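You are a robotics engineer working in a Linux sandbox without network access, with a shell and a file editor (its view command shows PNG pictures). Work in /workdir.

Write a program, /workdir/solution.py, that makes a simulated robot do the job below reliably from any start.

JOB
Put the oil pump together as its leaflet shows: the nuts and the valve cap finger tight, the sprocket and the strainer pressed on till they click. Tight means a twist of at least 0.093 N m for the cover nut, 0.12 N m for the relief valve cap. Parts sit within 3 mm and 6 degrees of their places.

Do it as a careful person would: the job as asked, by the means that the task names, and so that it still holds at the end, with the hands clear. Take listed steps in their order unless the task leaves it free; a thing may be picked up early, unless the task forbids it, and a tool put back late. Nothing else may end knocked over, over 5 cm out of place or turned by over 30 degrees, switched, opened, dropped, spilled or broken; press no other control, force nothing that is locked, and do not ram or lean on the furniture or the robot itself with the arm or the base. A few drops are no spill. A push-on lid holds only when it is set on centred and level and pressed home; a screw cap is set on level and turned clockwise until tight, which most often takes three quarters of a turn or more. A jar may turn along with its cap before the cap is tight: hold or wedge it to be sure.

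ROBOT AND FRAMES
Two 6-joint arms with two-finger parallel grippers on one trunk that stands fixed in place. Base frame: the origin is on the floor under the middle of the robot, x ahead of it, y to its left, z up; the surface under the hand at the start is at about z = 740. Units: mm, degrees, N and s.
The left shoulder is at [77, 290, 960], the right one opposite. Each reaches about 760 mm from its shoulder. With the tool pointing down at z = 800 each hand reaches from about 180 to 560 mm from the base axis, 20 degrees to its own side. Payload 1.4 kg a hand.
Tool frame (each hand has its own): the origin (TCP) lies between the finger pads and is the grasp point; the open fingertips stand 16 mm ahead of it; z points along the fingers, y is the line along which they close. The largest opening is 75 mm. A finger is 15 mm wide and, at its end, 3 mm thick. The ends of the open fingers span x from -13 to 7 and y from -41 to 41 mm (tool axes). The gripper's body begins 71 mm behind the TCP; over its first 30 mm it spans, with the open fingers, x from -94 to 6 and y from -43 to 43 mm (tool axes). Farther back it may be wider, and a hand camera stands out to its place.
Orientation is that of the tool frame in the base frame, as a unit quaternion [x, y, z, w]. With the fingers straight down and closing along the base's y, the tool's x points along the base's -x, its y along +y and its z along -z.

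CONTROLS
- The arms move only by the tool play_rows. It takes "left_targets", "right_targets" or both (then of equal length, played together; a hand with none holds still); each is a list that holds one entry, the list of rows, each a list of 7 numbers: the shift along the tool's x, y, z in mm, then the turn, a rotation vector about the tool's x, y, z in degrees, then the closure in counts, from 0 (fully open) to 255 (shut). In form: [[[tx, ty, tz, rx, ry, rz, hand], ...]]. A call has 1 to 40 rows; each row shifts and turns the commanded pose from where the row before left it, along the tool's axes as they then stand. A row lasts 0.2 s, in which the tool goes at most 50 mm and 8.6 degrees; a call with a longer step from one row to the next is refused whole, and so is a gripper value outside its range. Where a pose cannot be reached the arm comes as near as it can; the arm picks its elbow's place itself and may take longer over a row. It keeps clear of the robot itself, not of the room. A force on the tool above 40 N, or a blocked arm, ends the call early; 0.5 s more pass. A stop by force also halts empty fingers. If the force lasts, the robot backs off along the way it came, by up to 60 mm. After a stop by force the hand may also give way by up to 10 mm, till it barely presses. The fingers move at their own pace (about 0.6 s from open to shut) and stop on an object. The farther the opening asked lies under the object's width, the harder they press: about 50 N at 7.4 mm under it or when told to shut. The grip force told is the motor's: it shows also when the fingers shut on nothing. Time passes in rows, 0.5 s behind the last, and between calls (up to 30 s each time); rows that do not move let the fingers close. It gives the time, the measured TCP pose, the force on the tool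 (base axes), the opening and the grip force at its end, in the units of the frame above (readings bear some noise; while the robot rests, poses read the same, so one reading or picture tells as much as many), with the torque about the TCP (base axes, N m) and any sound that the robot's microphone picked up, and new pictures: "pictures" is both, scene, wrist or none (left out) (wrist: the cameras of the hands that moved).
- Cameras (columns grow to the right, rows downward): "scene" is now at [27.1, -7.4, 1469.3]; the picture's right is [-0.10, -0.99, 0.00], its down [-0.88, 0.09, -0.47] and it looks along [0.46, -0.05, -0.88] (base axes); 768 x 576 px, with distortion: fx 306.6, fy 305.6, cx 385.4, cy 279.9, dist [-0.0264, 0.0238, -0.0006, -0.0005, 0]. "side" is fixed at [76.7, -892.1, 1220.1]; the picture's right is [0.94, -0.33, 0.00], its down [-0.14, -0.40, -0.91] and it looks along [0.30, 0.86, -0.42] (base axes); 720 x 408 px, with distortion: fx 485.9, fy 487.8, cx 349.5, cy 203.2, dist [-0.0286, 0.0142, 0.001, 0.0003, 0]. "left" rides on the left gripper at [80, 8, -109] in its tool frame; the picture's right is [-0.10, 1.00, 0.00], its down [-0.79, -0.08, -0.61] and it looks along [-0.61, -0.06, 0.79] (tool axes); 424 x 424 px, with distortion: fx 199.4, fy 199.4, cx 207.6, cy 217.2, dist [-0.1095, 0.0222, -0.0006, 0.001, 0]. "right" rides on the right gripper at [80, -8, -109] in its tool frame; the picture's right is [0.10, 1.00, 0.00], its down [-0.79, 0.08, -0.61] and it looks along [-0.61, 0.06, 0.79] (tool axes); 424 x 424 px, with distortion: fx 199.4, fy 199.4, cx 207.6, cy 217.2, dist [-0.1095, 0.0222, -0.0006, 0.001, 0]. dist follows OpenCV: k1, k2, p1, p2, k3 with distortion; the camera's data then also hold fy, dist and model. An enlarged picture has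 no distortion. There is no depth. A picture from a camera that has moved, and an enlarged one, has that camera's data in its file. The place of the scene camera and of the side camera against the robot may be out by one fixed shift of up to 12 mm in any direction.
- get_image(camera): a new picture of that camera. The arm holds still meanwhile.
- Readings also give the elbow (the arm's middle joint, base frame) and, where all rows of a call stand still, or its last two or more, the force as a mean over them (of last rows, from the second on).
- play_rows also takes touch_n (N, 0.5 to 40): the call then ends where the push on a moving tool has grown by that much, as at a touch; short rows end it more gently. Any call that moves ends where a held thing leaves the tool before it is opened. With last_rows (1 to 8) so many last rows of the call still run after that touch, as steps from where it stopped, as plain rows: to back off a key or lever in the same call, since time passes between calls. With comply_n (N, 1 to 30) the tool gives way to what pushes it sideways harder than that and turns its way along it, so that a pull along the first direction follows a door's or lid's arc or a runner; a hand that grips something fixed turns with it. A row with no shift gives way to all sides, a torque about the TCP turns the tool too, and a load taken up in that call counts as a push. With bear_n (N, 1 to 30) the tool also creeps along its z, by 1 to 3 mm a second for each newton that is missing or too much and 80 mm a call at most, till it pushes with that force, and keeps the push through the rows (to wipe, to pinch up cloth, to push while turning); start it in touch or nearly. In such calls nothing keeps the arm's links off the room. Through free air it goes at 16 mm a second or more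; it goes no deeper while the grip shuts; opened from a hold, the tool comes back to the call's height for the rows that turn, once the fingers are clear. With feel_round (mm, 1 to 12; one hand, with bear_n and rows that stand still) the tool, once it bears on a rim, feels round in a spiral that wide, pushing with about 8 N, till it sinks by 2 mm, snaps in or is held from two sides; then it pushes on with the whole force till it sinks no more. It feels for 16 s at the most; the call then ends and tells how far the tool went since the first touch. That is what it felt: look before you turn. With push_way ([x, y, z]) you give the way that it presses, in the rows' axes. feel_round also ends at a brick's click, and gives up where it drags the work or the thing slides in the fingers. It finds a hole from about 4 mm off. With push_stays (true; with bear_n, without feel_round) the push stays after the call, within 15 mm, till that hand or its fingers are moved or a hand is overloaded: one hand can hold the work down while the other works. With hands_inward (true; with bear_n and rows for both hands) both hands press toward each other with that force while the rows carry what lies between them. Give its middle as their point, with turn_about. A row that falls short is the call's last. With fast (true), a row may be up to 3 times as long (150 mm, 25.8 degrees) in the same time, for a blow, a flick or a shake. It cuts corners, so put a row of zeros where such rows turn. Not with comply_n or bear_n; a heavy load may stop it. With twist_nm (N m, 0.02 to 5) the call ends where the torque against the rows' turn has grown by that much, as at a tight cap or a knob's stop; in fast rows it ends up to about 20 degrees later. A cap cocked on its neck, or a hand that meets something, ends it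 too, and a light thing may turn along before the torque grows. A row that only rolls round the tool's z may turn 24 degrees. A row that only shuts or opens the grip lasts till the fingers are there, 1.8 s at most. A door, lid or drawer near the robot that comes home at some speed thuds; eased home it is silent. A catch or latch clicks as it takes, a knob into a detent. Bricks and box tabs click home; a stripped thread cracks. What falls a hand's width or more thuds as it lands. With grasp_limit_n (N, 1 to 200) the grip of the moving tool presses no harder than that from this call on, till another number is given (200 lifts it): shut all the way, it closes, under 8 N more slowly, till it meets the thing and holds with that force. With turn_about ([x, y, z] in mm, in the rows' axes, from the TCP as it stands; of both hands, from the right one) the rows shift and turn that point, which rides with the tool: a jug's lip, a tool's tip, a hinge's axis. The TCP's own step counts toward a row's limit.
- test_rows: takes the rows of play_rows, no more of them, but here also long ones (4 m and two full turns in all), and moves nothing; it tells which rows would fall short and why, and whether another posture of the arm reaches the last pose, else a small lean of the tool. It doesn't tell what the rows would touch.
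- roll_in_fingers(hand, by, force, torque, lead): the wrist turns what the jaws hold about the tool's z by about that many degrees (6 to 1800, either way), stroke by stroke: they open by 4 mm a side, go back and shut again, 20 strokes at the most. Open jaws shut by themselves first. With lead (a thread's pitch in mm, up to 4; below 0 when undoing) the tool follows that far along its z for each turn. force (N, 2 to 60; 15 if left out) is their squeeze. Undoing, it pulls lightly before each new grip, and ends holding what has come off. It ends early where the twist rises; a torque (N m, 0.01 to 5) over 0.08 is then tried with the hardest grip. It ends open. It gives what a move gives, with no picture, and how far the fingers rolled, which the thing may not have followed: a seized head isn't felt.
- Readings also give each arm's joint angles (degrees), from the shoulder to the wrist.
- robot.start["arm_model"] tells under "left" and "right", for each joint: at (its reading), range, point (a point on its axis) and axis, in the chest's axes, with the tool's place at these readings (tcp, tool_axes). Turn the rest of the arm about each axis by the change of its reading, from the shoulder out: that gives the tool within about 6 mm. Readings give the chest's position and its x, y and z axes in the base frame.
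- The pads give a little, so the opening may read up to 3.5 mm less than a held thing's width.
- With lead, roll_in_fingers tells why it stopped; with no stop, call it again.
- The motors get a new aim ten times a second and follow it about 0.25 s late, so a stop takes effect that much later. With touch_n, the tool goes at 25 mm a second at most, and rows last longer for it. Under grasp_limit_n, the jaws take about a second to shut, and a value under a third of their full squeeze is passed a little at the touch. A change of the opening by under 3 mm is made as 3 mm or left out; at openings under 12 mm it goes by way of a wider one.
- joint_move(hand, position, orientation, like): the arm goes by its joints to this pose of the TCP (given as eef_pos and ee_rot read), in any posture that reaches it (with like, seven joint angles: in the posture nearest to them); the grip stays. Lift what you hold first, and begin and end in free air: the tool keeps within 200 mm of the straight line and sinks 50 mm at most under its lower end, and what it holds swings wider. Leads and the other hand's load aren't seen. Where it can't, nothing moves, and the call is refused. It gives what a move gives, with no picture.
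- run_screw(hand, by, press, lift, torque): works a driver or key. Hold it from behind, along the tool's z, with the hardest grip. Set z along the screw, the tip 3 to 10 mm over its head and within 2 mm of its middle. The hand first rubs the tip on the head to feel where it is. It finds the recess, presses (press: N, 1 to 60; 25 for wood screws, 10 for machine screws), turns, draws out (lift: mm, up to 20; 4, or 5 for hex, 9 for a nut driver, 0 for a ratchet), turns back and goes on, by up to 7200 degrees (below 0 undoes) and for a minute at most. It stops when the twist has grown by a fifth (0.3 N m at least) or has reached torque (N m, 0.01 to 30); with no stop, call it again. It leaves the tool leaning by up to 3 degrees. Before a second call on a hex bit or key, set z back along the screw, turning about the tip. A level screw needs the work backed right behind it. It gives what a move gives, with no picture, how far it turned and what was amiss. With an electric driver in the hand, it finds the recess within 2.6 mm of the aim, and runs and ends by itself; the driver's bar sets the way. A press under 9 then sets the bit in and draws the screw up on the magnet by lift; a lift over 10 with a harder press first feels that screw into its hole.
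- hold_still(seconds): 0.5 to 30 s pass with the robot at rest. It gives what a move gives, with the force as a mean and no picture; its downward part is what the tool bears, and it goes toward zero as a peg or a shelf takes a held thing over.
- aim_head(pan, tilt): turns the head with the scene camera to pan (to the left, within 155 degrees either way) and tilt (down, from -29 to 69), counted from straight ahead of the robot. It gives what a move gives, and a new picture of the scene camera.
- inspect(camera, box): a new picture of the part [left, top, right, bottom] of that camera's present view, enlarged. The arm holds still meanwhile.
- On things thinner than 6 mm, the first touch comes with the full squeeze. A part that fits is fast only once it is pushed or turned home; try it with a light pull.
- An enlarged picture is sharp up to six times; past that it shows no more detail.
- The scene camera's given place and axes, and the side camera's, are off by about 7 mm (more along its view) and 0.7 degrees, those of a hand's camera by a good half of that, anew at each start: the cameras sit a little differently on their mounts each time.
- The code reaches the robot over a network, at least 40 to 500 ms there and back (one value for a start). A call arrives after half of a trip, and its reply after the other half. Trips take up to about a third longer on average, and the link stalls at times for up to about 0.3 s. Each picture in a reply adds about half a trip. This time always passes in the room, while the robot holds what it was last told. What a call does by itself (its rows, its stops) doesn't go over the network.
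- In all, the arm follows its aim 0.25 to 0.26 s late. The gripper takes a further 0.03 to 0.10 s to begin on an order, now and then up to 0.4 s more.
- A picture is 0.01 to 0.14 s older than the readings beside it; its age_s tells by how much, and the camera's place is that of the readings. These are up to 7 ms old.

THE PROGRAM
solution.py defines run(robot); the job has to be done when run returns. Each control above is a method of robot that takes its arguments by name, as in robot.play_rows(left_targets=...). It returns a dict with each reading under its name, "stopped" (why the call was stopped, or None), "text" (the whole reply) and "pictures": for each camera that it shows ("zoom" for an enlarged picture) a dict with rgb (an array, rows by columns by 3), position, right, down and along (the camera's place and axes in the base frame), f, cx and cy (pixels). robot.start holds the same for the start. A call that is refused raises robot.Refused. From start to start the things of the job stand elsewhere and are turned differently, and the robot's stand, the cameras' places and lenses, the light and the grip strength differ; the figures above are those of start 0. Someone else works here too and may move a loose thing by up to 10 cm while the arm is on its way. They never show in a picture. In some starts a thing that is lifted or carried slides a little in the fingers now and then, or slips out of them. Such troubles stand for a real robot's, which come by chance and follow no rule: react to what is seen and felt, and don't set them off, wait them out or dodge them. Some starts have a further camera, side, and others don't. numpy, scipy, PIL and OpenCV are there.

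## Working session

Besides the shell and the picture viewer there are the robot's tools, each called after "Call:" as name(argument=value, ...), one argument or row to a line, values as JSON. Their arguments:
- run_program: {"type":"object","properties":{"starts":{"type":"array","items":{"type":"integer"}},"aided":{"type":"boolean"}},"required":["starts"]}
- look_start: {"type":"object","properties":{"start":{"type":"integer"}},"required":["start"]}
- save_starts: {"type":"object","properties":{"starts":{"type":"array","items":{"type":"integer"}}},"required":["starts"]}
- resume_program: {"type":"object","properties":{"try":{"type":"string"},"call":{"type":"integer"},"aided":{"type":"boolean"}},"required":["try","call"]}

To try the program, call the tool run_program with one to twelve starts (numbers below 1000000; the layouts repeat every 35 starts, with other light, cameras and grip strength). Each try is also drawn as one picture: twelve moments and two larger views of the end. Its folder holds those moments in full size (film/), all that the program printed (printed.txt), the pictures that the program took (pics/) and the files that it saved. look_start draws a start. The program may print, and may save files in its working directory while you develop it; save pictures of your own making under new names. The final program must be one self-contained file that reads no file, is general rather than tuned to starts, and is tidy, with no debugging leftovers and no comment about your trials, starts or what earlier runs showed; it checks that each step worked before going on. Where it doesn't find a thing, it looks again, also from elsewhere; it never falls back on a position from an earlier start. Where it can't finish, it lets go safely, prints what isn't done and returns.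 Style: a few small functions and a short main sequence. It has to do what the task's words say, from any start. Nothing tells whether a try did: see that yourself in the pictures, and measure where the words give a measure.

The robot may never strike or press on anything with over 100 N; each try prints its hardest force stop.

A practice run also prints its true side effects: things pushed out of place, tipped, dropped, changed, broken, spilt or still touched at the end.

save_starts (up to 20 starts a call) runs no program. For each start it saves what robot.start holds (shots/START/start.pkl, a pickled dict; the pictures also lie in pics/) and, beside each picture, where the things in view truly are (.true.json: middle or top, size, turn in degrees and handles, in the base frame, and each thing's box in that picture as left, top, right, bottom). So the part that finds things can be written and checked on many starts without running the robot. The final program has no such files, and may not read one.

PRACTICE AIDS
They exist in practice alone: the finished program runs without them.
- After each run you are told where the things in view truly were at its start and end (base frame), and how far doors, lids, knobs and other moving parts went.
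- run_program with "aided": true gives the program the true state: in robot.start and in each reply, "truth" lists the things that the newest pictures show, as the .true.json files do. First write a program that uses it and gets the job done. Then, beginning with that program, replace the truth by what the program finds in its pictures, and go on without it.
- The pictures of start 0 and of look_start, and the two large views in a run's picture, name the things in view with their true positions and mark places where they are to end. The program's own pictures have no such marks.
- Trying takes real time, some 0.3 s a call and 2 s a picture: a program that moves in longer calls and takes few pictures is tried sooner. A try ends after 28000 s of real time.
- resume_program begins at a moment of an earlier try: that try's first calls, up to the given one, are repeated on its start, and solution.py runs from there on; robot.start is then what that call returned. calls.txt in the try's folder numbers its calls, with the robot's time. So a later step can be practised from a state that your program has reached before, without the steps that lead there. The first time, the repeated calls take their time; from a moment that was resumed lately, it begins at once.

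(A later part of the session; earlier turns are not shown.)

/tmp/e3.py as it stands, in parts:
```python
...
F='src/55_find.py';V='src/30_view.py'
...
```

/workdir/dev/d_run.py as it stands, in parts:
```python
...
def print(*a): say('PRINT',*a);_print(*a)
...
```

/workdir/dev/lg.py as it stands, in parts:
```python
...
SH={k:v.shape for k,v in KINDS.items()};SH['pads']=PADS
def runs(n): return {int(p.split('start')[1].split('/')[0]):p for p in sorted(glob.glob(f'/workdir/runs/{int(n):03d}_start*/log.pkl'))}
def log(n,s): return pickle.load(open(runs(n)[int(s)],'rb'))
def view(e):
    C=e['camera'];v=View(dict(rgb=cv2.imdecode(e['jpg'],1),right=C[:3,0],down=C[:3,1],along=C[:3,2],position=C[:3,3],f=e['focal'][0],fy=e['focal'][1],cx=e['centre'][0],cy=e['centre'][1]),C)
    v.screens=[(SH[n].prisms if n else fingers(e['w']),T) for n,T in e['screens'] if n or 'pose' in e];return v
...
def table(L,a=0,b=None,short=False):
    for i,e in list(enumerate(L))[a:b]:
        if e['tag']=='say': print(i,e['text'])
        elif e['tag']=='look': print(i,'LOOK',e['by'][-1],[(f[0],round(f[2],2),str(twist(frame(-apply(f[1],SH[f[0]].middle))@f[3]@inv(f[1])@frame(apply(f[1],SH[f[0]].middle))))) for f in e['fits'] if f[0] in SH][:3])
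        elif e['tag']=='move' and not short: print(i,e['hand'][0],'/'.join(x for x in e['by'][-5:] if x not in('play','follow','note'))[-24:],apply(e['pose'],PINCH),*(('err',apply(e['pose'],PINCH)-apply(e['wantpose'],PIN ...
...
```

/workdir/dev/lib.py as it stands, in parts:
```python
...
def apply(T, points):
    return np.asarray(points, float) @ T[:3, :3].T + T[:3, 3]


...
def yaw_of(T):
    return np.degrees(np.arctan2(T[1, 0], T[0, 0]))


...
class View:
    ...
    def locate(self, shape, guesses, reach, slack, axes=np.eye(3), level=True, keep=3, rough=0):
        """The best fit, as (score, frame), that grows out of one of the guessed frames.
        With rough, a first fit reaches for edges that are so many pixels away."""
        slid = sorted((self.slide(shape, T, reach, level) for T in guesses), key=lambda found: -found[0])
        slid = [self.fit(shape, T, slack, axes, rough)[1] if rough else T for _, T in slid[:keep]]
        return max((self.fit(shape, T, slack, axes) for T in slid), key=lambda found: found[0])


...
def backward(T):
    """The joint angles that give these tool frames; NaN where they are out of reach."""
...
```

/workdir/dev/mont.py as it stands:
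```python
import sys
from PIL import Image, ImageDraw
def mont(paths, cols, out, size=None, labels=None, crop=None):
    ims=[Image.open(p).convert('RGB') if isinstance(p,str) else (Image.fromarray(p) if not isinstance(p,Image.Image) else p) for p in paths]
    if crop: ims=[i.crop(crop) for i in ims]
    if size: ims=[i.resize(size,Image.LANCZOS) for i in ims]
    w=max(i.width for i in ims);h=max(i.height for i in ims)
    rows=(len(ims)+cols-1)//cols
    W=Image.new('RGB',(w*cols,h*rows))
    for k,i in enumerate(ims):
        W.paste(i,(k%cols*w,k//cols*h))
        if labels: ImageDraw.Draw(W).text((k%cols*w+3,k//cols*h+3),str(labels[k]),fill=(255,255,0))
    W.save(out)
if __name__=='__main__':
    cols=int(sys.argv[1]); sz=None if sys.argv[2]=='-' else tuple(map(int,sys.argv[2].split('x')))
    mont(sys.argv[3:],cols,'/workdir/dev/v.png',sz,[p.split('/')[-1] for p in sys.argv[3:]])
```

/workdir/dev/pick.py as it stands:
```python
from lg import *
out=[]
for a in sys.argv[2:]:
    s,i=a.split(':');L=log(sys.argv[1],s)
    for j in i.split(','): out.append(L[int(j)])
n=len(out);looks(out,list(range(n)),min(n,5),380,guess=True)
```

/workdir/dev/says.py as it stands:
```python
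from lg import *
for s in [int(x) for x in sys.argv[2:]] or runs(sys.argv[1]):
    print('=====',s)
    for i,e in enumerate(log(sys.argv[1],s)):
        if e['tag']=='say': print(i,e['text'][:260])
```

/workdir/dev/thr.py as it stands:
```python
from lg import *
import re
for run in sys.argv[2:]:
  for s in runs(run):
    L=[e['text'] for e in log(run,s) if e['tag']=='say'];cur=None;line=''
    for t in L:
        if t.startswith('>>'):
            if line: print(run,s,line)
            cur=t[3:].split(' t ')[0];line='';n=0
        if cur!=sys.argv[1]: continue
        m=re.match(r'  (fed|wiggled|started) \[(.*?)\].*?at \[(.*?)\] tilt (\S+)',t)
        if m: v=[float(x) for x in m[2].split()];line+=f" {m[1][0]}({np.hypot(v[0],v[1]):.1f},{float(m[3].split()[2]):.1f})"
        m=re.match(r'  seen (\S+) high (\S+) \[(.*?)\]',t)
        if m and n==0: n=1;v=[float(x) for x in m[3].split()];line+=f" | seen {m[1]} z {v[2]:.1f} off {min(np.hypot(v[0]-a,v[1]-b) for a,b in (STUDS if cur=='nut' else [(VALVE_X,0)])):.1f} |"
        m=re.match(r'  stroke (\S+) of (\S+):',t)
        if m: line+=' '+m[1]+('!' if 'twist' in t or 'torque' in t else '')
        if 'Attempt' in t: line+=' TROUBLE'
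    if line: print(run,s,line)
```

```bash
cd /workdir/dev; export OPENBLAS_NUM_THREADS=1; python3 says.py 020 52 | awk '$1>428 && $1<720' | grep -v "stroke\|seen" | cut -c1-170; sed -n 50,102p ../src/25_parts.py; cat lb.py
```

```text
439 survey 11 parts ['nut 96', 'strainer 74']
440 >> nut t 774.8
443   recognised nut 1.33 [565.6 -14.7 749.6] tilt 93 low 740.8
444   moved by [2.8 2.6 1.1] True
446 plan nut left final=False grip 4.5 tilt 93>0 cost 79.7 lean 52>41 q [-21.  77.  39.  45.  48.  69.] [-30.  47. 113.  19.  39. -88.] 0.3s
470   recognised nut 0.99 [300.7  -1.8 740.4] tilt 0 low 740.6
471   moved by [ 0.7 -1.8  0.4] True
473 plan nut right final=True grip 4.5 tilt 0>0 cost 3.9 lean 16>16 q [ 49.  38. 106.  25.  -4. -13.] [ 33.  57.  55.  62. -12. -46.] 0.0s
478 PRINT Attempt 5 at the nut: the nut is not where it was.
489 survey 11 parts ['strainer 74']
490 >> nut t 888.9
494   recognised nut 1.11 [260.4 -36.8 740. ] tilt 0 low 740.2
495   moved by [-2.1 -0.2 -0. ] True
497 plan nut left final=True grip 4.5 tilt 0>0 cost 2.9 lean 16>16 q [-60.  37. 106.  27.  12.  60.] [-41.  57.  54.  55. -11. -35.] 0.0s
520   fed [-0.6 -0.1  7.1] over 6: at [-47.8  31.4  68.5] tilt 0.2 yaw -151 F [-0.5, -0.2, 4.3] Mz 0.04 w 12.2 lag 10.4  
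522   started [-0.4 -0.3  6.6]: at [-47.7  31.6  67.9] tilt 0.3 yaw 90 F [-2.7, 1.2, 2.3] Mz -0.02 w 11.8 lag 11.9  
688 >> nut t 1184.9
692   recognised nut 1.09 [ 379.6 -435.2  741.7] tilt 0 low 741.9
693   moved by [-0.8 -0.2  1.4] True
695 plan nut right final=True grip 4.5 tilt 0>0 cost 1.4 lean 8>8 q [-19.  38. 106.  34.  -4. -24.] [ 39.  50.  67.  62.  -6. -41.] 0.0s
714   fed [-0.5 -0.3  7.9] over 6: at [-47.1 -30.6  68.4] tilt 0.5 yaw 169 F [-1.3, -0.9, 2.5] Mz 0.04 w 11.8 lag 8.7  
716   started [-0.8 -0.4  7.3]: at [-47.  -30.9  67.9] tilt 0.3 yaw 20 F [0.0, -0.1, 5.9] Mz 0.03 w 11.8 lag 10.2  
IDLER = Kind("idler gear", Shape([
    Prism(0, 25, TEETH, holes=[disc(5.4)], mouth=1.15)]), 45, (0, 13, 38.5), 22.5, tilts=(0, 90))
COVER = Kind("cover", Shape([
    Prism(1.7, 7.9, CASING, holes=[disc(4.75, *stud) for stud in STUDS]),
    Prism(7.9, 30, disc(13.95, DRIVE_X), holes=[disc(6.5, DRIVE_X)])], step=2), 360, (DRIVE_X, 19, 27.6))
NUT = Kind("nut", Shape([
    Prism(0.2, 1.8, disc(8.85), top=0.4),
    Prism(1.8, 12.8, hexagon(13), holes=[disc(4.3)])], step=0.8), 60, (0, 4.5, 13), 60, colour="brass", tilts=(0, 97, 180))
PLUNGER = Kind("plunger", Shape([
    Prism(0, 22, disc(8), top=0.55, foot=2)], step=0.8), 0, (0, 12.5, 16), colour="brass", tilts=(0, 90, 180))
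SPRING = Kind("spring", Shape([
    Prism(1, 27, disc(7), holes=[disc(4.9)])], step=1), 0, (0, 16, 14), squeeze=15, colour="red", tilts=(0, 90))
CAP = Kind("valve cap", Shape([
    Prism(0, 6.5, disc(7.8), top=None, foot=1), Prism(6.5, 8.55, disc(13.6)),
    Prism(8.55, 19.5, hexagon(22)[::-1, ::-1], top=1.05)], step=1), 60, (0, 11.5, 22.5), 60, tilts=(0, 46, 104, 180))
SPROCKET = Kind("sprocket", Shape([
    Prism(0.2, 5.1, toothed(18, [(22.65, 2.9), (27, 0.78)])),
    Prism(5.1, 19.8, disc(12), top=1.95)]), 20, (0, 8, 24), tilts=(0, 135, 180), propped=(22, 36))
STRAINER = Kind("strainer", Shape([
    Prism(0, 7.2, disc(9), foot=1.1), Prism(7.2, 11, disc(9), foot=None),
    Prism(11, 50, disc(9), foot=None), Prism(55.8, 68.2, disc(24.2, n=36), top=1.45)]), 0, (0, 56, 48),
    tilts=(0, 74, 180), spare=((0, 30, 18), (0, 18, 18)))
GEAR_BOARD = Kind("gear board", Shape([Prism(0, 18, oblong(224, 80, 3, 3))], step=4), 180, colour="wood")
VALVE_BOARD = Kind("valve board", Shape([Prism(0, 24, oblong(230, 64, 3, 3))], step=4), 180, colour="wood")
LEAFLET = Kind("leaflet", Shape([Prism(0, 13.25 * k, box(9.65 * (k - 11), 97, -212, 212)) for k in range(1, 21)], step=99))
CAR = Kind("car", Shape([Prism(0, z, box(-1500, x, y, 900)) for x, y, z in (
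    (260, -5, 130), (260, 20, 230), (260, 55, 290), (80, 110, 760))], step=999))


@dataclass(eq=False)
class Thing:
    kind: Kind
    pose: np.ndarray
    fitted: bool = False
    held: np.ndarray = None
    origin: np.ndarray = None

    @property
    def middle(self):
        return apply(self.pose, self.kind.shape.middle)

    @property
    def solid(self):
        return self.kind.shape.prisms, self.pose

    @property
    def points(self):
        return apply(self.pose, self.kind.shape.points)


PLATFORM = Thing(Kind("platform", Shape([Prism(0, 852, box(-100, 170, -452, 452))], step=200)), np.eye(4))


"""bench from a log"""
from study4 import *
def logged(n,s,k=-1,upto=None):
    e=[e for e in log(n,s)[:upto] if e['tag']=='bench'][k];b=bench(s%35)
    b.things=[Thing(BYNAME[nm],T,f) for nm,T,f in e['things']];b.body=b.things[0];b.fixtures=[Thing(FIX[nm],T) for nm,T in e['fixtures']];b.table=e['table']
    for a,c in zip(b.arms,e['arms']): a.foot,a.offsets,a.mount,a.magnify=c
    return b
def why(b,t,grip=None):
    K=t.kind;grip=grip or K.grip;rel=b.relief(t);G=grasps(t,grip);T=(t.pose@G).reshape(-1,4,4);print(K.name,t.pose[:3,3],'axis',t.pose[:3,2]*10)
    for a in b.arms:
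        r0=leeway(a.solve(T));r1=leeway(a.solve(raised(T,30)));f=rel.above(rel.fine,T,finger_points(round(grip[2]+10)));p=rel.above(rel.coarse,T,PALM);pf=rel.above(rel.near,T,PALM)
        sc=np.nan_to_num(np.minimum(np.minimum(r0,f),pf),nan=-999)
        for i in np.argsort(-sc)[:4]:
            if sc[i]>-900: print('   ',a.name,'lean %.0f'%(180-tilt_of(T[i])),'leeway %.0f %.0f fingers %.0f palm %.0f near %.0f'%(r0[i],r1[i],f[i],p[i],pf[i]),a.solve(T[i]).round())
if __name__=='__main__':
    b=logged(19,86,2)
    for t in b.things:
        if t.kind.grip and t.pose[0,3]>690: why(b,t)
```

```bash
cd /workdir/dev; export OPENBLAS_NUM_THREADS=1; python3 says.py 020 61 | awk '$1>240' | grep -v "stroke\|seen" | cut -c1-150 | head -90; python3 - <<'E'
from lg import *
L=log(20,58)
for i,e in enumerate(L):
    if e['tag']=='move' and e['stopped'] and 'twist' not in e['stopped'] and 'torque' not in e['stopped']: table(L,i-6,i+5)
E
```

```text
===== 61
305 >> nut t 576.6
319   recognised nut 1.21 [ 198.1 -397.5  740.3] tilt 0 low 740.5
322   recognised nut 1.41 [ 199.1 -397.3  741.3] tilt 0 low 741.5
323   moved by [1.  0.2 1. ] True
327   recognised nut 1.47 [ 199.1 -397.6  740.6] tilt 0 low 740.8
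328   moved by [-0.  -0.3 -0.7] True
330 plan nut right final=True grip 4.5 tilt 0>0 cost 10.0 lean 16>16 q [-25.  24. 140.  30.   6. -23.] [ 26.  14. 131.  36.  15. -87.] 0.0s
334 PRINT Attempt 1 at the nut: the nut is not where it was.
345 survey 7 parts ['strainer 75']
346 >> nut t 652.9
360   recognised nut 1.21 [ 198.9 -396.8  740.3] tilt 0 low 740.5
363   recognised nut 1.45 [ 199.4 -397.1  740.7] tilt 0 low 740.9
364   moved by [ 0.5 -0.3  0.5] True
368   recognised nut 1.42 [ 198.7 -397.3  741.2] tilt 0 low 741.4
369   moved by [-0.7 -0.2  0.5] True
371 plan nut right final=True grip 4.5 tilt 0>0 cost 9.8 lean 16>16 q [-24.  24. 140.  30.   6. -24.] [ 26.  14. 131.  36.  15. -87.] 0.0s
375 PRINT Attempt 2 at the nut: the nut is not where it was.
386 survey 7 parts ['strainer 75']
387 >> nut t 741.6
395   recognised nut 0.46 [ 215.2 -610.7  740.1] tilt 0 low 740.3
396   recognised nut 0.21 [ 175.5 -651.8  739.9] tilt 0 low 740.1
405   recognised nut 1.57 [ 198.6 -399.7  740.3] tilt 0 low 740.5
408   recognised nut 1.47 [ 198.6 -397.9  740.4] tilt 0 low 740.6
409   moved by [-0.   1.8  0.1] True
413   recognised nut 1.46 [ 198.6 -397.8  740.9] tilt 0 low 741.1
414   moved by [-0.   0.1  0.4] True
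416 plan nut right final=True grip 4.5 tilt 0>0 cost 11.0 lean 8>8 q [-27.  17. 147.  23.   3. -27.] [ 21.  14. 127.  39.   7. -82.] 0.0s
420 PRINT Attempt 3 at the nut: the nut is not where it was.
431 survey 7 parts ['strainer 75']
432 >> nut t 840.0
438   recognised nut 0.71 [ 666.3 -183.4  749.7] tilt 0 low 749.9
441   recognised nut 0.05 [ 666.9 -182.1  751.3] tilt 0 low 751.5
444   recognised nut 0.56 [ 666.4 -186.2  750.5] tilt 0 low 750.7
445   moved by [ 0.  -2.8  0.8] True
449   recognised nut 0.31 [ 667.4 -185.2  749.6] tilt 0 low 749.8
452   recognised nut 0.68 [ 667.  -186.3  750.9] tilt 0 low 751.1
453   moved by [ 0.7 -0.1  0.4] True
455 PRINT Attempt 4 at the nut: no way was found to bring the nut to its place.
466 survey 7 parts ['strainer 75']
467 >> nut t 913.6
472   recognised nut 0.64 [ 667.7 -183.3  749.6] tilt 0 low 749.8
481   recognised nut 1.51 [ 198.1 -397.9  740.5] tilt 0 low 740.7
484   recognised nut 1.47 [ 198.9 -397.6  740.8] tilt 0 low 741.0
485   moved by [0.8 0.3 0.3] True
489   recognised nut 1.45 [ 198.5 -397.9  740.7] tilt 0 low 740.9
490   moved by [-0.4 -0.3 -0.1] True
492 plan nut right final=True grip 4.5 tilt 0>0 cost 11.2 lean 8>8 q [-27.  17. 147.  23.   3. -27.] [ 10.  28. 108.  52.   1. -13.] 0.0s
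496 PRINT Attempt 5 at the nut: the nut is not where it was.
507 survey 7 parts ['strainer 75']
508 >> nut t 1009.5
515   recognised nut 0.57 [ 667.2 -183.8  749.8] tilt 0 low 750.0
518   recognised nut 0.55 [ 213.9 -610.3  740.2] tilt 0 low 740.4
519   recognised nut 0.28 [ 180.1 -651.8  748.6] tilt 96 low 739.7
526   recognised nut 1.59 [ 198.9 -401.   740.2] tilt 0 low 740.4
529   recognised nut 1.39 [ 198.4 -398.3  740.1] tilt 0 low 740.3
530   moved by [-0.5  2.7 -0.1] True
534   recognised nut 1.47 [ 198.5 -397.8  740.6] tilt 0 low 740.8
535   moved by [0.1 0.5 0.5] True
537 plan nut right final=True grip 4.5 tilt 0>0 cost 14.6 lean 16>16 q [-25.  24. 140.  30.   6. -23.] [ 26.  14. 131.  36.  15. -87.] 0.1s
541 PRINT Attempt 6 at the nut: the nut is not where it was.
552 survey 7 parts ['strainer 75']
553 >> nut t 1107.6
567   recognised nut 0.93 [ 198.8 -397.1  740. ] tilt 0 low 740.2
570   recognised nut 1.42 [ 199.3 -397.6  740.3] tilt 0 low 740.5
571   moved by [ 0.6 -0.6  0.2] True
575   recognised nut 1.58 [ 199.  -397.3  741.6] tilt 0 low 741.8
576   moved by [-0.4  0.4  1.3] True
578 plan nut right final=True grip 4.5 tilt 0>0 cost 17.7 lean 8>8 q [-27.  17. 147.  23.   3. -27.] [ 10.  28. 108.  52.   1. -13.] 0.1s
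582 PRINT Attempt 7 at the nut: the nut is not where it was.
593 survey 7 parts ['strainer 75']
594 >> nut t 1200.8
600   recognised nut 0.40 [ 666.2 -183.   750. ] tilt 0 low 750.2
609   recognised nut 1.64 [ 199.8 -401.7  739.9] tilt 0 low 740.1
612   recognised nut 1.48 [ 198.8 -397.5  740.6] tilt 0 low 740.8
613   moved by [-1.   4.2  0.7] True
617   recognised nut 1.46 [ 198.8 -397.9  740.9] tilt 0 low 741.1
618   moved by [-0.  -0.4  0.3] True
620 plan nut right final=True grip 4.5 tilt 0>0 cost 12.8 lean 16>16 q [-24.  24. 140.  30.   6. -25.] [ 26.  14. 131.  36.  15. -87.] 0.0s
624 PRINT Attempt 8 at the nut: the nut is not where it was.
629 PRINT Not done: nut, nut, plunger, spring, valve cap, sprocket, strainer.
614 l close_in/slide/slide [ 283.8 -331.6  752.3] err [ 0.3 -0.6  0.8] F [-0.6 -0.6  0.2] Mz 0.02 w 25.0  
615 l take/clasp/open_to [ 283.7 -332.5  753. ] F [-0.5  1.6  0.1] Mz 0.03 w 14.7  
616 l rise/slide/slide [ 281.9 -326.   764.5] err [ -1.8   6.6 -18.6] F [ 0.  -0.2 -1.6] Mz 0.01 w 14.7  
617 LOOK regard [('relief plunger', 0.45, '[ 0.4  0.9  0.8  1.4 -0.  -0.2]'), ('relief plunger', 0.45, '[ 1.  -3.1  0.7  1.4 -0.  -0.2]')]
618 l hover/move/travel [267.2 164.8 769.9] F [ 0.6 -0.5  0.5] Mz 0.01 w 14.7  
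619 l hover/move/travel [267.1 164.8 769.9] F [-0.7 -0.5  0.3] Mz -0.01 w 14.7  
620 l descend/slide/slide [269.3 166.2 757.2] err [-1.   0.3  0.8] F [-0.3 -0.6  0.8] Mz 0.01 w 14.7 stopped in row 4 (left hand): the force on the tool passed its limit at 40 N (the readings {'stops so far': '1, the hardest at 40 N'}
621 l descend/slide/slide [269.2 165.7 756.9] err [-1.1 -0.1  8.4] F [-3.6  2.5 17.6] Mz 0.47 w 14.7  {'stops so far': '1, the hardest at 40 N'}
622 l feed/slide/slide [269.4 165.2 756.9] err [-0.9 -0.6  0.1] F [-5.   2.6 18.2] Mz 0.51 w 14.7  {'stops so far': '1, the hardest at 40 N'}
623 l feed/slide/slide [269.7 165.4 757.8] err [-0.6 -0.4  1. ] F [-4.9  1.9 17.3] Mz 0.45 w 14.7  {'stops so far': '1, the hardest at 40 N'}
624 l feed/slide/slide [269.8 165.1 757.8] err [-0.5 -0.7  0.3] F [-3.8  4.6 16.4] Mz 0.51 w 14.7  {'stops so far': '1, the hardest at 40 N'}
```

```bash
cd /workdir/dev; export OPENBLAS_NUM_THREADS=1; python3 lg.py t 020 61 329 336 | cut -c1-200;  python3 lg.py t 020 58 603 636 | cut -c1-170; python3 - <<'E'
from lg import *
L=log(20,61);print([i for i,e in enumerate(L) if e['tag']=='look' and 300<i<460])
L=log(20,58)
for i in (618,619,620,621): print(L[i]['q'],apply(L[i]['pose'],(80,0,-109)),L[i]['pose'][:3,2]*10)
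print([e for e in L if e['tag']=='bench'][-1]['arms'][0][0])
E
python3 pick.py 020 61:318,326,333,419,440,443 55:924,928
```

```text
330 plan nut right final=True grip 4.5 tilt 0>0 cost 10.0 lean 16>16 q [-25.  24. 140.  30.   6. -23.] [ 26.  14. 131.  36.  15. -87.] 0.0s
331 r fetch/take/open_to [ 216.2 -399.2  796.3] F [ 0.5  0.3 -0.1] Mz 0.03 w 22.8  
332 r hover/move/travel [ 199.4 -402.2  780.4] F [ 1.1  0.1 -0.3] Mz -0.02 w 22.8  
333 LOOK spot [('cover nut', 0.1, '[ 9.5 -7.   0.   0.  -0.  -1.7]')]
334 PRINT Attempt 1 at the nut: the nut is not where it was.
335 r fill/clear_hands/ease [ 199.4 -402.   780.4] F [ 0.4 -0.2 -0.3] Mz -0.02 w 22.8  
603   moved by [-3.1  0.1 -3. ] True
605 plan plunger left final=False grip 12.5 tilt 180>90 cost 52.6 lean 52>38 q [-73.  71.  55.  -1.   4.   4.] [  1.  34. 149.  -0.  39. -79.] 0.5s
606 l fetch/take/open_to [ 179.   394.  1010.7] F [ 0.7 -0.4  1.3] Mz -0.02 w 25.0  
607 r move/park/travel [ 187.2 -364.2 1012.1] F [ 0.7 -0.5  0.1] Mz 0.02 w 75.0  
608 l hover/move/travel [ 365.4 -275.6  840.6] F [-3.2  6.8  0.4] Mz -0.02 w 25.0  
609 l hover/move/travel [ 285.1 -330.8  783.9] F [-1.3  1.2 -1. ] Mz -0.02 w 25.0  
610 LOOK spot [('relief plunger', 0.37, '[ 5.  -1.4  8.2 -3.3 -1.  -4.3]')]
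611 l close_in/slide/slide [ 283.  -332.9  770.6] err [-1.3 -2.2  2.2] F [-0.3  2.9  0.7] Mz 0.0 w 25.0  
612 l close_in/slide/slide [ 283.7 -331.1  758.9] err [-0.1 -0.4  0.5] F [-0.2  1.5  0.1] Mz -0.01 w 25.0  
613 l close_in/slide/slide [ 283.5 -331.3  753.4] err [ 0.2 -0.5  3. ] F [-0.3 -0.5  0.5] Mz -0.03 w 25.0  
614 l close_in/slide/slide [ 283.8 -331.6  752.3] err [ 0.3 -0.6  0.8] F [-0.6 -0.6  0.2] Mz 0.02 w 25.0  
615 l take/clasp/open_to [ 283.7 -332.5  753. ] F [-0.5  1.6  0.1] Mz 0.03 w 14.7  
616 l rise/slide/slide [ 281.9 -326.   764.5] err [ -1.8   6.6 -18.6] F [ 0.  -0.2 -1.6] Mz 0.01 w 14.7  
617 LOOK regard [('relief plunger', 0.45, '[ 0.4  0.9  0.8  1.4 -0.  -0.2]'), ('relief plunger', 0.45, '[ 1.  -3.1  0.7  1.4 -0.  -0.2]')]
618 l hover/move/travel [267.2 164.8 769.9] F [ 0.6 -0.5  0.5] Mz 0.01 w 14.7  
619 l hover/move/travel [267.1 164.8 769.9] F [-0.7 -0.5  0.3] Mz -0.01 w 14.7  
620 l descend/slide/slide [269.3 166.2 757.2] err [-1.   0.3  0.8] F [-0.3 -0.6  0.8] Mz 0.01 w 14.7 stopped in row 4 (left hand): the force on the tool passed its limit 
621 l descend/slide/slide [269.2 165.7 756.9] err [-1.1 -0.1  8.4] F [-3.6  2.5 17.6] Mz 0.47 w 14.7  {'stops so far': '1, the hardest at 40 N'}
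622 l feed/slide/slide [269.4 165.2 756.9] err [-0.9 -0.6  0.1] F [-5.   2.6 18.2] Mz 0.51 w 14.7  {'stops so far': '1, the hardest at 40 N'}
623 l feed/slide/slide [269.7 165.4 757.8] err [-0.6 -0.4  1. ] F [-4.9  1.9 17.3] Mz 0.45 w 14.7  {'stops so far': '1, the hardest at 40 N'}
624 l feed/slide/slide [269.8 165.1 757.8] err [-0.5 -0.7  0.3] F [-3.8  4.6 16.4] Mz 0.51 w 14.7  {'stops so far': '1, the hardest at 40 N'}
625 l feed/slide/slide [269.9 165.2 757.8] err [-0.4 -0.7  0.2] F [-2.7  2.3 12.4] Mz 0.37 w 14.7  {'stops so far': '1, the hardest at 40 N'}
626 l ch/set_down/release/ease [269.1 165.5 759.1] F [-0.4  0.3  0.5] Mz 0.06 w 14.7  {'stops so far': '1, the hardest at 40 N'}
627 l set_down/release/open_to [265.6 165.5 760.5] F [-1.9  2.8  7.3] Mz 0.33 w 25.5  {'stops so far': '1, the hardest at 40 N'}
628 l set_down/slide/slide [270.3 164.7 787.7] err [ 3.7 -0.7 -2.8] F [ 0.5  0.  -0.3] Mz 0.01 w 25.7  {'stops so far': '1, the hardest at 40 N'}
629 l overlook/move/travel [281.  182.1 796.2] F [-0.2 -0.5 -0.1] Mz 0.02 w 25.7  {'stops so far': '1, the hardest at 40 N'}
630 l examine/overlook/open_to [282.3 182.8 796.3] F [ 1.8  0.3 -0.2] Mz -0.04 w 74.6  {'stops so far': '1, the hardest at 40 N'}
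631 LOOK examine [('relief plunger', np.float64(1.49), '[ 0.  0. -0. -0. -0.  0.]')]
632   recognised plunger 1.49 [261.  157.2 747.9] tilt 89 low 739.9
633   moved by [-8.1 -1.8  0. ] True
635 plan plunger left final=True grip 12.5 tilt 89>0 cost 10.3 lean 46>43 q [-12.  17. 156.  -4.  47.  81.] [-74.  55.  74.  51. -41.  88.] 0.0s
[301, 302, 308, 310, 312, 314, 316, 318, 321, 326, 333, 349, 351, 353, 355, 357, 359, 362, 367, 374, 390, 392, 394, 399, 401, 404, 407, 412, 419, 435, 437, 440, 443, 448, 451]
[  0.1  28.7 151.2   1.9  42.  -81. ] [268.7 181.6 912.3] [-0.5 -6.5 -7.6]
[ -0.   28.7 151.2   2.   41.9 -81. ] [268.7 181.3 912.3] [-0.6 -6.5 -7.6]
[  0.6  33.6 149.4   0.1  42.4 -79.3] [271.5 184.1 899.5] [-0.6 -6.5 -7.5]
[  0.6  34.  149.4  -0.1  42.7 -79. ] [271.2 184.4 899.1] [-0.6 -6.6 -7.5]
[[  1.   -0.   -0.   84. ]
 [ -0.    1.   -0.  313. ]
 [  0.    0.    1.  961.5]
 [  0.    0.    0.    1. ]]
```

View /workdir/dev/v.png

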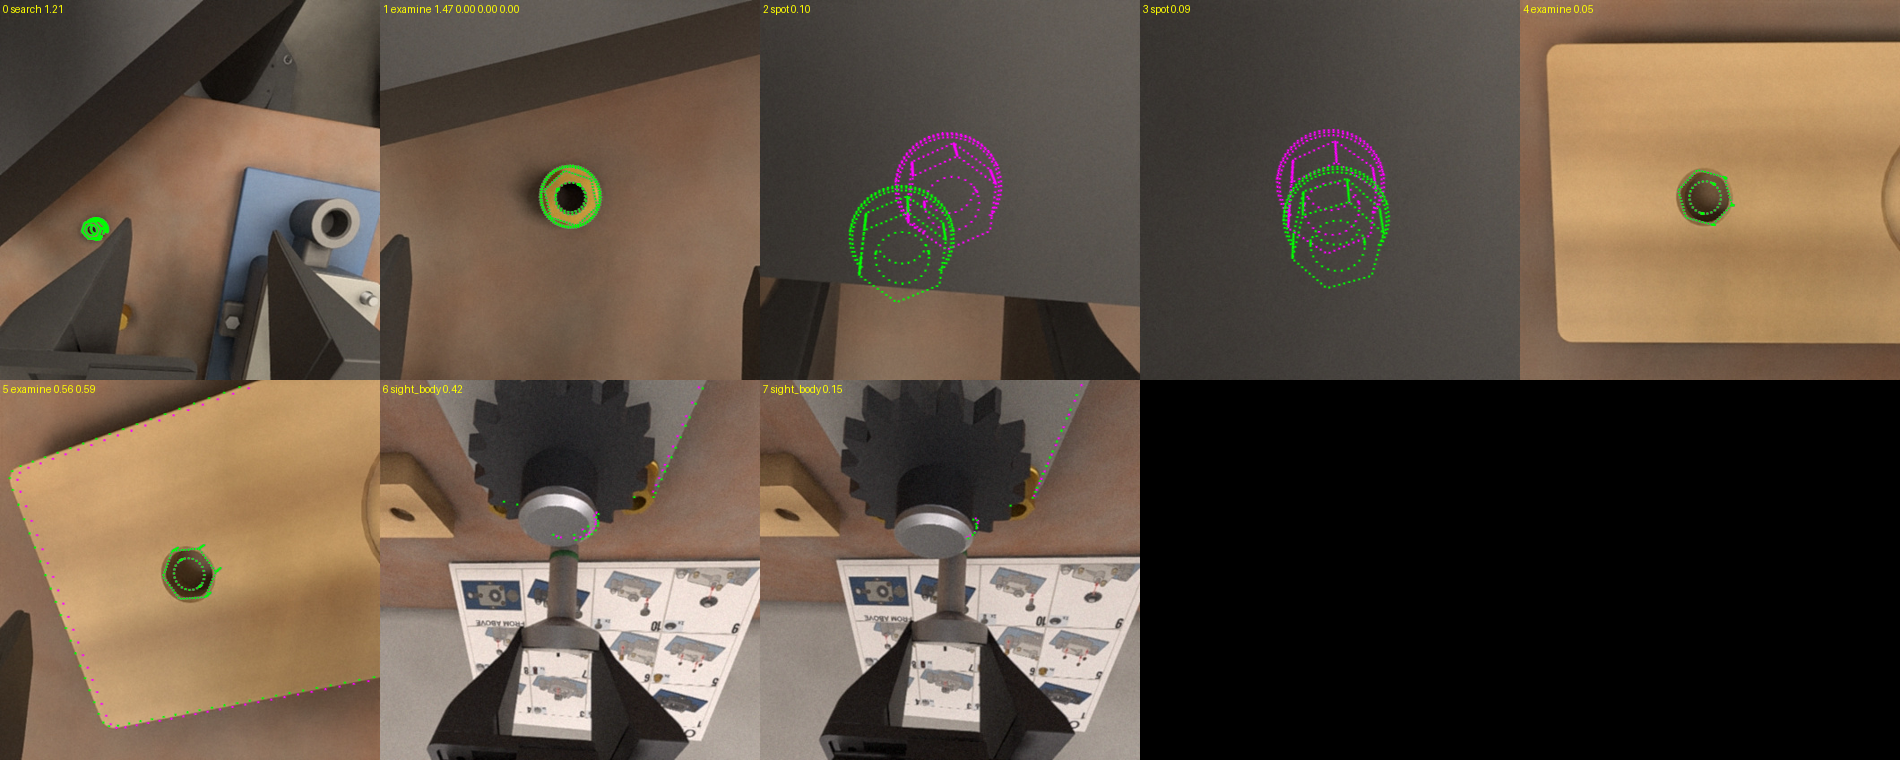

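```bash
cd /workdir/dev; export OPENBLAS_NUM_THREADS=1; python3 - <<'E'
from lg import *
L=log(20,58)
print(L[620]['text'][:900])
np.set_printoptions(precision=2)
for i in (621,622,623,624,625,627):
    e=L[i];F=np.array(e['F']);M=np.array(e['M'])*1000;print(F,M,'r',np.cross(F,M)/(F@F),'axial',M@F/norm(F),e['q'],backward(e['aim']))
b=[e for e in L[:620] if e['tag']=='bench'][-1]
for n,T,f in b['things']+[(*x,0) for x in b['fixtures']]: print(n,T[:3,3],round(yaw_of(T)),f)
print(b['table'][::max(1,len(b['table'])//14)])
E
ls ../runs/020_start58/film/ | head -20; python3 - <<'E'
import json,glob
print(sorted(glob.glob('/workdir/runs/020_start58/pics/*'))[:3])
E
```

```text
time_s: 1158.0
left_eef_pos: [257.0, 158.1, 765.0]
left_ee_rot: [-0.606, 0.708, -0.263, -0.249]
left_force: [-0.3, -0.6, 0.8]
left_wrist_torque: [0.08, -0.04, 0.01]
left_grip_width: 14.7
left_grasp_force: 54.8
left_joint angles: [-0.5, 33.6, 0.0, 149.4, 0.1, 47.7, 79.3]
left_elbow: [226.0, 302.1, 1180.0]
right_eef_pos: [167.4, -391.8, 1021.6]
right_ee_rot: [0.34, 0.94, -0.015, 0.034]
right_force: [-0.6, 0.1, 0.2]
right_wrist_torque: [0.03, -0.01, 0.0]
right_grip_width: 75.0
right_grasp_force: 0.1
right_joint angles: [-40.1, -21.7, 0.0, 111.9, 85.6, 90.3, -0.3]
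right_elbow: [1.0, -250.2, 1205.1]
left joints allow a turn about the tool's z of: [60.0, -30.0]
chest position: [-0.1, 0.1, 960.1]
chest axes: [[1.0, 0.0, 0.0], [0.0, 1.0, 0.0], [0.0, 0.0, 1.0]]
head pan, tilt: [0.0, 59.9]
stops so far: 1, the hardest at 40 N
stopped in row 4 (left hand): the force on the tool passed its limit at 
[-3.6  2.5 17.6] [1890. -590.  470.] r [ 35.14 106.26  -7.91] axial -0.38594008894777476 [  0.63  33.96 149.39  -0.12  42.66 -79.04] [  0.5   36.4  148.9   -2.22  42.38 -79.43]
[-5.   2.6 18.2] [1970. -580.  510.] r [ 32.73 105.8   -6.12] axial -108.96174171251485 [  0.53  34.   149.43  -0.39  42.75 -79.21] [  0.5   36.44 148.63  -1.98  42.38 -79.42]
[-4.9  1.9 17.3] [1810. -520.  450.] r [ 30.13 102.53  -2.73] axial -114.59763322161463 [  0.75  34.11 149.09   0.39  43.04 -79.02] [  0.65  36.49 148.36  -1.63  42.38 -79.23]
[-3.8  4.6 16.4] [1840. -540.  510.] r [ 36.78 105.44 -21.05] axial -63.718912546654394 [  0.66  34.1  149.01   0.48  43.04 -78.94] [  0.34  35.88 148.43  -1.55  41.6  -79.28]
[-2.7  2.3 12.4] [1350. -390.  370.] r [ 34.19 106.64 -12.34] axial 3.56664170176041 [  0.61  34.03 148.98   0.57  42.94 -79.08] [  0.13  35.26 148.58  -1.54  40.83 -79.41]
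[-1.9  2.8  7.3] [ 850. -270.  330.] r [ 44.72 105.53 -28.84] axial 4.722774928735704 [  0.93  33.66 149.16   2.28  43.27 -79.01] [  0.61  34.03 148.98   0.57  42.94 -79.08]
pump body [371.71  16.04 740.  ] -101 False
gear board [479.43 297.74 740.  ] -85 False
valve board [ 488.48 -254.09  740.  ] 89 False
cover [371.86  15.29 791.9 ] -101 True
spring [548.4  -29.19 740.07] -3 False
plunger [ 277.62 -329.4   758.95] 180 False
nut [409.36  55.6  801.23] 12 True
nut [362.27 -29.7  801.46] -12 True
nut [351.05  67.16 800.95] -100 True
valve cap [550.04 -71.34 740.02] 23 False
strainer [ 398.33 -214.26  747.63] 106 False
sprocket [523.18 414.35 750.37] 24 False
drive gear [374.94  31.86 756.07] -50 True
idler gear [368.67   0.32 766.21] -84 True
platform [0. 0. 0.] 0 0
car [213.86 550.94 740.  ] 0 0
leaflet [741.75  -6.64 740.  ] -14 0
[[ 549.63 -879.28]
 [ 536.62 -873.06]
 [ 515.4  -862.69]
 [ 444.95 -828.13]
 [ 350.67 -781.89]
 [ 232.68 -724.  ]
 [ 227.23 -721.25]
 [ 226.55 -720.56]
 [ 225.86 -719.17]
 [ 224.48 -715.02]
 [ 199.61 -627.88]
 [ 198.24 -475.19]
 [ 197.97 -416.38]
 [ 198.35 -354.36]
 [ 204.14  391.84]
 [ 205.51  515.37]
 [ 206.09  530.91]
 [ 206.74  533.49]
 [ 210.61  546.42]
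 [ 211.25  548.36]
 [ 212.55  550.29]
 [ 213.86  550.94]
 [ 337.73  551.2 ]
 [ 390.76  551.04]
 [ 518.96  549.99]
 [ 844.55  546.41]
 [ 877.46 -877.63]]
00_0s.png
01_65s.png
02_121s.png
03_189s.png
04_261s.png
05_364s.png
06_570s.png
07_800s.png
08_992s.png
09_1163s.png
10_1437s.png
11_1605s.png
['/workdir/runs/020_start58/pics/000_left.json', '/workdir/runs/020_start58/pics/000_left.png', '/workdir/runs/020_start58/pics/000_right.json']
```

```bash
cd /workdir/dev; export OPENBLAS_NUM_THREADS=1; cat > exs.py <<'E'
from lg import *
from collections import defaultdict
D=defaultdict(list)
for run in sys.argv[1:]:
  for s in runs(run):
    L=log(run,s)
    for i,e in enumerate(L):
        if e['tag']=='look' and e['by'][-1]=='examine' and e['fits']:
            n,_,sc,T=e['fits'][0];v=view(e);v.screens=v.screens
            ed=v.locate(SH[n],[T],2,(1,1,1,1,1,1))[0]
            D[n].append((round(float(sc),2),round(ed,2),s,i))
for n,x in D.items(): print(n,len(x),sorted(x)[:14 if n in('cover nut','drive gear') else 6])
E
python3 exs.py 020
```

```text
drive gear 24 [(0.31, 0.6, 81, 56), (0.32, 0.63, 81, 95), (0.32, 0.65, 81, 116), (0.35, 0.63, 81, 119), (0.39, 0.24, 81, 158), (0.39, 0.27, 81, 77), (0.4, 0.22, 81, 137), (0.4, 0.23, 81, 161), (0.41, 0.2, 81, 53), (0.43, 0.26, 81, 140), (0.43, 0.64, 81, 179), (0.45, 0.64, 81, 98), (0.46, 0.66, 81, 74), (0.58, 0.66, 81, 182)]
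idler gear 12 [(1.25, 0.85, 50, 93), (1.27, 0.78, 55, 96), (1.29, 0.77, 79, 93), (1.29, 0.85, 57, 95), (1.29, 0.86, 52, 95), (1.32, 0.77, 61, 91)]
pump cover 12 [(1.12, 0.87, 50, 127), (1.2, 0.87, 57, 130), (1.76, 0.8, 61, 126), (1.77, 0.84, 53, 127), (1.79, 0.84, 81, 292), (1.79, 0.85, 52, 131)]
cover nut 56 [(-0.34, 0.06, 79, 172), (-0.33, 0.07, 79, 175), (0.05, 0.41, 61, 440), (0.31, 0.34, 61, 448), (0.56, 0.41, 61, 443), (0.68, 0.39, 61, 451), (0.74, 0.5, 79, 332), (0.75, 0.56, 53, 865), (0.87, 0.64, 50, 516), (0.9, 0.53, 55, 206), (0.96, 0.59, 81, 735), (0.99, 0.57, 52, 469), (1.05, 0.52, 54, 171), (1.06, 0.67, 53, 511)]
relief plunger 16 [(-0.34, 0.07, 81, 1082), (-0.32, 0.07, 81, 1085), (0.25, 0.64, 55, 684), (1.2, 0.62, 52, 839), (1.33, 0.58, 58, 601), (1.41, 0.58, 53, 1068)]
relief spring 10 [(1.13, 0.29, 101, 667), (1.17, 0.64, 81, 1138), (1.3, 0.6, 79, 664), (1.36, 0.64, 54, 696), (1.39, 0.59, 50, 1053), (1.4, 0.66, 52, 872)]
relief valve cap 12 [(1.05, 0.39, 79, 698), (1.14, 0.66, 101, 705), (1.18, 0.48, 79, 726), (1.85, 0.85, 58, 701), (1.85, 0.86, 101, 733), (1.85, 0.89, 57, 703)]
drive sprocket 10 [(1.43, 0.66, 53, 1355), (1.44, 0.67, 58, 800), (1.46, 0.7, 101, 833), (1.51, 0.66, 57, 830), (1.53, 0.71, 81, 1297), (1.53, 0.73, 50, 1293)]
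pickup strainer 12 [(0.87, 0.51, 55, 908), (0.95, 0.33, 101, 906), (1.09, 0.49, 50, 1339), (1.11, 0.52, 55, 954), (1.12, 0.51, 58, 846), (1.18, 0.58, 52, 1097)]
```

```bash
cd /workdir/dev; export OPENBLAS_NUM_THREADS=1; python3 thr.py 'valve cap' 019 020 | cut -c1-150; python3 says.py 020 | grep -E "push|>> (sprocket|strainer)|=====" | awk '/=====|>>/{if(l)print l; l=$0; next}{l=l" "$3 $NF}END{print l}' | cut -c1-120 | grep -v "====="; cat ed.py
```

```text
019 101  TROUBLE
019 101  TROUBLE
019 101  TROUBLE
019 101  TROUBLE
019 101  TROUBLE
019 101  TROUBLE
019 72  f(0.1,71.2) s(2.3,70.6) | seen 0.70 z 70.7 off 0.5 | 120 120 120 TROUBLE
019 72  | seen 0.72 z 69.5 off 0.6 | 120 120 119 121 120 16 5
019 77  f(1.6,69.3) | seen 0.72 z 71.1 off 1.5 | 9 60 60 60 60 61 60 61 59 59 60 60 61 60 60 61 60 59 47 3
019 78  f(0.6,70.1) w(0.9,70.1) w(1.0,69.7) f(0.3,69.9) s(1.6,69.6) | seen 0.69 z 70.4 off 0.1 | 140 180 181 180 181 42 1 1 1 1 2
019 79  TROUBLE
019 79  TROUBLE
019 79  TROUBLE
019 79  TROUBLE
019 79  TROUBLE
019 79  TROUBLE
019 82  f(0.2,70.5) s(1.7,69.7) | seen 0.73 z 69.6 off 0.5 | 130 180 181 180 179 82 0! 0! 1!
019 83  f(0.6,69.7) s(1.4,69.0) | seen 0.83 z 69.9 off 0.5 | 170 180 181 180 181 52! 0! 0!
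019 91  f(0.8,70.4) s(0.2,69.4) | seen 0.74 z 70.3 off 0.7 | 170 180 180 180 180 42 1 0 0
019 97  f(0.4,70.1) s(2.2,68.9) | seen 0.78 z 70.3 off 1.1 | 171 180 181 180 181 48! 3!
020 101  f(0.8,69.4) s(1.0,68.6) | seen 0.74 z 70.5 off 0.2 | 146 180 181 180 180 32 3
020 50  f(0.6,70.6) s(1.4,69.9) TROUBLE
020 50  | seen 0.73 z 72.6 off 1.1 | 14 60 60 60 60 61 59 59 61 60 60 60 60 60 60 59 47 5
020 52  f(0.3,71.1) s(1.1,70.0) | seen 0.75 z 70.0 off 0.4 | 160 180 180 180 180 47 4 -0 0
020 53  f(1.3,70.8) s(0.9,70.4) | seen 0.73 z 70.1 off 1.0 | 31 60 60 60 60 60 60 60 60 60 60 60 60 60 61 59 46 4
020 54  f(0.4,70.7) s(0.4,69.9) | seen 0.76 z 70.2 off 0.3 | 160 180 181 180 180 46 5 1 0
020 55  f(0.4,69.1) s(1.4,67.7) | seen 0.74 z 70.1 off 0.9 | 170 179 181 179 180 67 5
020 57  f(0.4,70.3) s(0.7,69.9) | seen 0.82 z 71.0 off 0.4 | 80 120 120 120 120 120 121 119 16 5
020 58  f(0.8,69.9) s(0.8,68.9) | seen 0.71 z 71.2 off 1.3 | 160 180 181 181 180 58 4
020 79  f(0.3,71.5) s(1.7,69.6) | seen 0.73 z 69.6 off 0.4 | 131 179 181 180 180 161 -0
020 81  f(0.6,70.6) s(0.2,70.5) | seen 0.82 z 70.0 off 0.2 | 90 120 121 120 120 120 120 120 17! 5!
829 >> sprocket t 1519.8 4:13.9 8:34.0 12:50.9 16:66.6 20:82.2 24:96.5 28:109.9 32:122.5 4:6.2 8:12.2 12:18.3 16:24.6 20
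903 >> strainer t 1636.7 4:7.7 8:16.0 12:23.8 16:31.7 20:snap
1290 >> sprocket t 1720.6 4:17.6 8:38.7 12:57.8 16:75.7 20:snap
1335 >> strainer t 1777.0 4:14.8 8:29.4 12:43.8 16:57.8 20:snap
1017 >> sprocket t 1669.8 4:12.2 8:32.6 12:48.7 16:63.9 20:snap
1063 >> strainer t 1729.5 4:12.3 8:24.6 12:36.6 16:49.1 20:snap
1352 >> sprocket t 1861.6 4:15.6 8:38.5 12:57.5 16:75.0 20:snap
1396 >> strainer t 1925.1 4:14.0 8:27.8 12:40.9 16:54.0 20:snap
840 >> sprocket t 1245.4 4:15.4 8:33.6 12:48.2 16:60.9 20:snap
885 >> strainer t 1293.2 4:11.0 8:21.9 12:32.6 16:43.5 20:snap
850 >> sprocket t 1313.1 4:11.1 8:22.6 12:33.5 16:45.0 20:snap
905 >> strainer t 1392.3
951 >> strainer t 1457.9 4:15.0 8:30.0 12:45.1 16:58.8 20:snap
826 >> sprocket t 1286.8 4:10.6 8:30.1 12:44.0 16:57.3 20:snap
876 >> strainer t 1349.7 4:10.3 8:21.1 12:31.4 16:42.2 20:snap
796 >> sprocket t 1443.6 4:10.1 8:25.5 12:37.3 16:48.1 20:snap
842 >> strainer t 1506.7 4:8.7 8:18.0 12:26.7 16:35.5 20:snap
821 >> sprocket t 1304.2 4:10.7 8:27.4 12:41.9 16:54.8 20:snap
867 >> strainer t 1358.4 4:13.5 8:26.8 12:40.0 16:52.7 20:snap
1294 >> sprocket t 2110.7 4:21.6 8:42.4 12:61.7 16:78.6 20:snap
1358 >> strainer t 2207.7 4:19.0 8:37.9 12:55.3 16:72.0 20:snap
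def sub(f,a,b):
    s=open('/workdir/'+f).read();assert s.count(a)==1,(f,a,s.count(a));open('/workdir/'+f,'w').write(s.replace(a,b))
def cut(f,a,b,new):
    s=open('/workdir/'+f).read();i=s.index(a);j=s.index(b,i) if b else len(s);open('/workdir/'+f,'w').write(s[:i]+new+s[j:])
```

```bash
cd /workdir/dev; export OPENBLAS_NUM_THREADS=1; python3 - <<'E'
from lg import *
from collections import Counter
C=Counter();Ms=[];Fs=[]
for run in 19,20:
  for s in runs(run):
    L=log(run,s);mx=0
    for i,e in enumerate(L):
        if e['tag']=='move':
            h=e['extra'].get('heard')
            if h: C[(str(h)[:50],'/'.join(e['by'][-4:-2]))]+=1
            if e['stopped'] and 'swing' in e['by']: Ms.append(e['M'][2])
            if 'push' not in e['by']: Fs.append((round(norm(e['F']),1),run,s,i,'/'.join(e['by'][-5:-2])))
print(C);print(np.percentile(np.abs(Ms),[0,5,25,50,75,95,100])*100);print(*sorted(Fs)[::-1][:14],sep='\n')
L=log(20,101);table(L,848,900,short=True)
print([e['stopped'] for e in L if e['tag']=='move' and e['stopped']][:2])
E
```

```text
Counter({('snap', 'press/push'): 34})
[ 0.  2.  5.  8. 11. 18. 23.]
(np.float64(34.1), 19, 101, 212, 'descend/slide/slide')
(np.float64(31.9), 19, 101, 209, 'descend/slide/slide')
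(np.float64(26.3), 19, 101, 208, 'descend/slide/slide')
(np.float64(19.1), 20, 79, 750, 'feed/slide/slide')
(np.float64(19.1), 20, 58, 622, 'feed/slide/slide')
(np.float64(18.1), 20, 58, 623, 'feed/slide/slide')
(np.float64(18.1), 20, 58, 621, 'descend/slide/slide')
(np.float64(17.9), 19, 101, 204, 'insert/slide/slide')
(np.float64(17.5), 20, 58, 624, 'feed/slide/slide')
(np.float64(17.2), 20, 79, 751, 'feed/slide/slide')
(np.float64(15.0), 19, 77, 211, 'descend/slide/slide')
(np.float64(14.9), 19, 77, 215, 'feed/slide/slide')
(np.float64(14.8), 19, 101, 205, 'put_in/insert/swing')
(np.float64(14.3), 19, 72, 76, 'feed/slide/slide')
848 LOOK regard [('drive sprocket', 0.72, '[-0.9 -0.  -3.6  0.   0.1 -0. ]')]
849 LOOK sight_body [('oil pump body', 0.7, '[-0.6  0.3 -0.2 -0.1 -0.1 -0. ]')]
852 LOOK regard [('drive sprocket', 0.69, '[-0.9  0.  -3.9 -0.   0.  -0. ]')]
853 LOOK sight_body [('oil pump body', 0.72, '[ 0.   0.4  0.2 -0.1 -0.1 -0. ]')]
858   fed [0.5 0.  0.3] over 0: at [-16.4   0.6  89.5] tilt 0.5 yaw -71 F [-1.2, 0.5, -0.1] Mz 0.03 w 23.0 lag 1.0  
860   push 4: at [-17.   -0.8  85.5] tilt 0.8 yaw -71 F [0.1, 0.1, 2.3] Mz -0.02 w 23.0 lag 13.9  
862   push 8: at [-17.4  -1.4  84.5] tilt 0.9 yaw -71 F [-0.4, 0.7, 7.8] Mz 0.02 w 23.0 lag 34.0  
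864   push 12: at [-17.3  -2.4  83.9] tilt 1.0 yaw -71 F [-0.4, 0.4, 11.4] Mz -0.01 w 23.0 lag 50.9  
866   push 16: at [-18.   -2.   83.1] tilt 1.1 yaw -71 F [-0.1, -0.1, 15.7] Mz -0.02 w 23.0 lag 66.6  
868   push 20: at [-17.9  -2.3  83.1] tilt 1.3 yaw -71 F [0.2, 0.0, 17.0] Mz -0.01 w 23.0 lag 82.2  
870   push 24: at [-17.9  -2.3  83.1] tilt 1.3 yaw -71 F [-0.3, -0.5, 18.0] Mz 0.0 w 23.0 lag 96.5  
872   push 28: at [-17.9  -2.3  83.1] tilt 1.3 yaw -71 F [0.4, -0.8, 16.5] Mz -0.05 w 23.0 lag 109.9  
874   push 32: at [-17.9  -2.3  83.1] tilt 1.3 yaw -71 F [0.7, -1.6, 16.2] Mz -0.01 w 23.0 lag 122.5  
878 LOOK sight_body [('oil pump body', 0.73, '[-1.   0.9  0.2  0.1 -0.  -0. ]')]
879 LOOK settle [('drive sprocket', 0.67, '[ 0.3 -0.   2.6 -0.1  0.1  0. ]')]
880   seen 0.67 high 2.6 [-16.    0.2  85.9  -0.   -0.1 -71.1]
889   push 4: at [-16.3  -0.1  85.6] tilt 0.3 yaw -72 F [-1.4, -0.7, 2.9] Mz -0.02 w 23.2 lag 6.2  
891   push 8: at [-16.6  -0.6  84.9] tilt 0.5 yaw -72 F [-0.1, -0.7, 6.8] Mz 0.0 w 23.0 lag 12.2  
893   push 12: at [-16.7  -0.4  84.2] tilt 0.6 yaw -72 F [-0.7, -0.5, 10.6] Mz -0.01 w 23.0 lag 18.3  
895   push 16: at [-17.3  -1.2  83.8] tilt 0.7 yaw -72 F [0.5, 0.0, 14.2] Mz -0.07 w 23.0 lag 24.6  
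897   push 20: at [-17.3  -1.3  83.1] tilt 0.9 yaw -72 F [0.4, -0.2, 18.2] Mz -0.01 w 23.0 lag 30.1  
899   push 24: at [-17.9  -2.   81.7] tilt 1.0 yaw -72 F [-1.0, -0.1, 20.8] Mz 0.02 w 23.0 lag 35.0  snap
['stopped in row 12 (right hand): the torque grew by the amount asked; the commanded pose is now the measured one', 'stopped in row 3 (right hand): the torque grew by the amount asked; the commanded pose is now the measured one']
```

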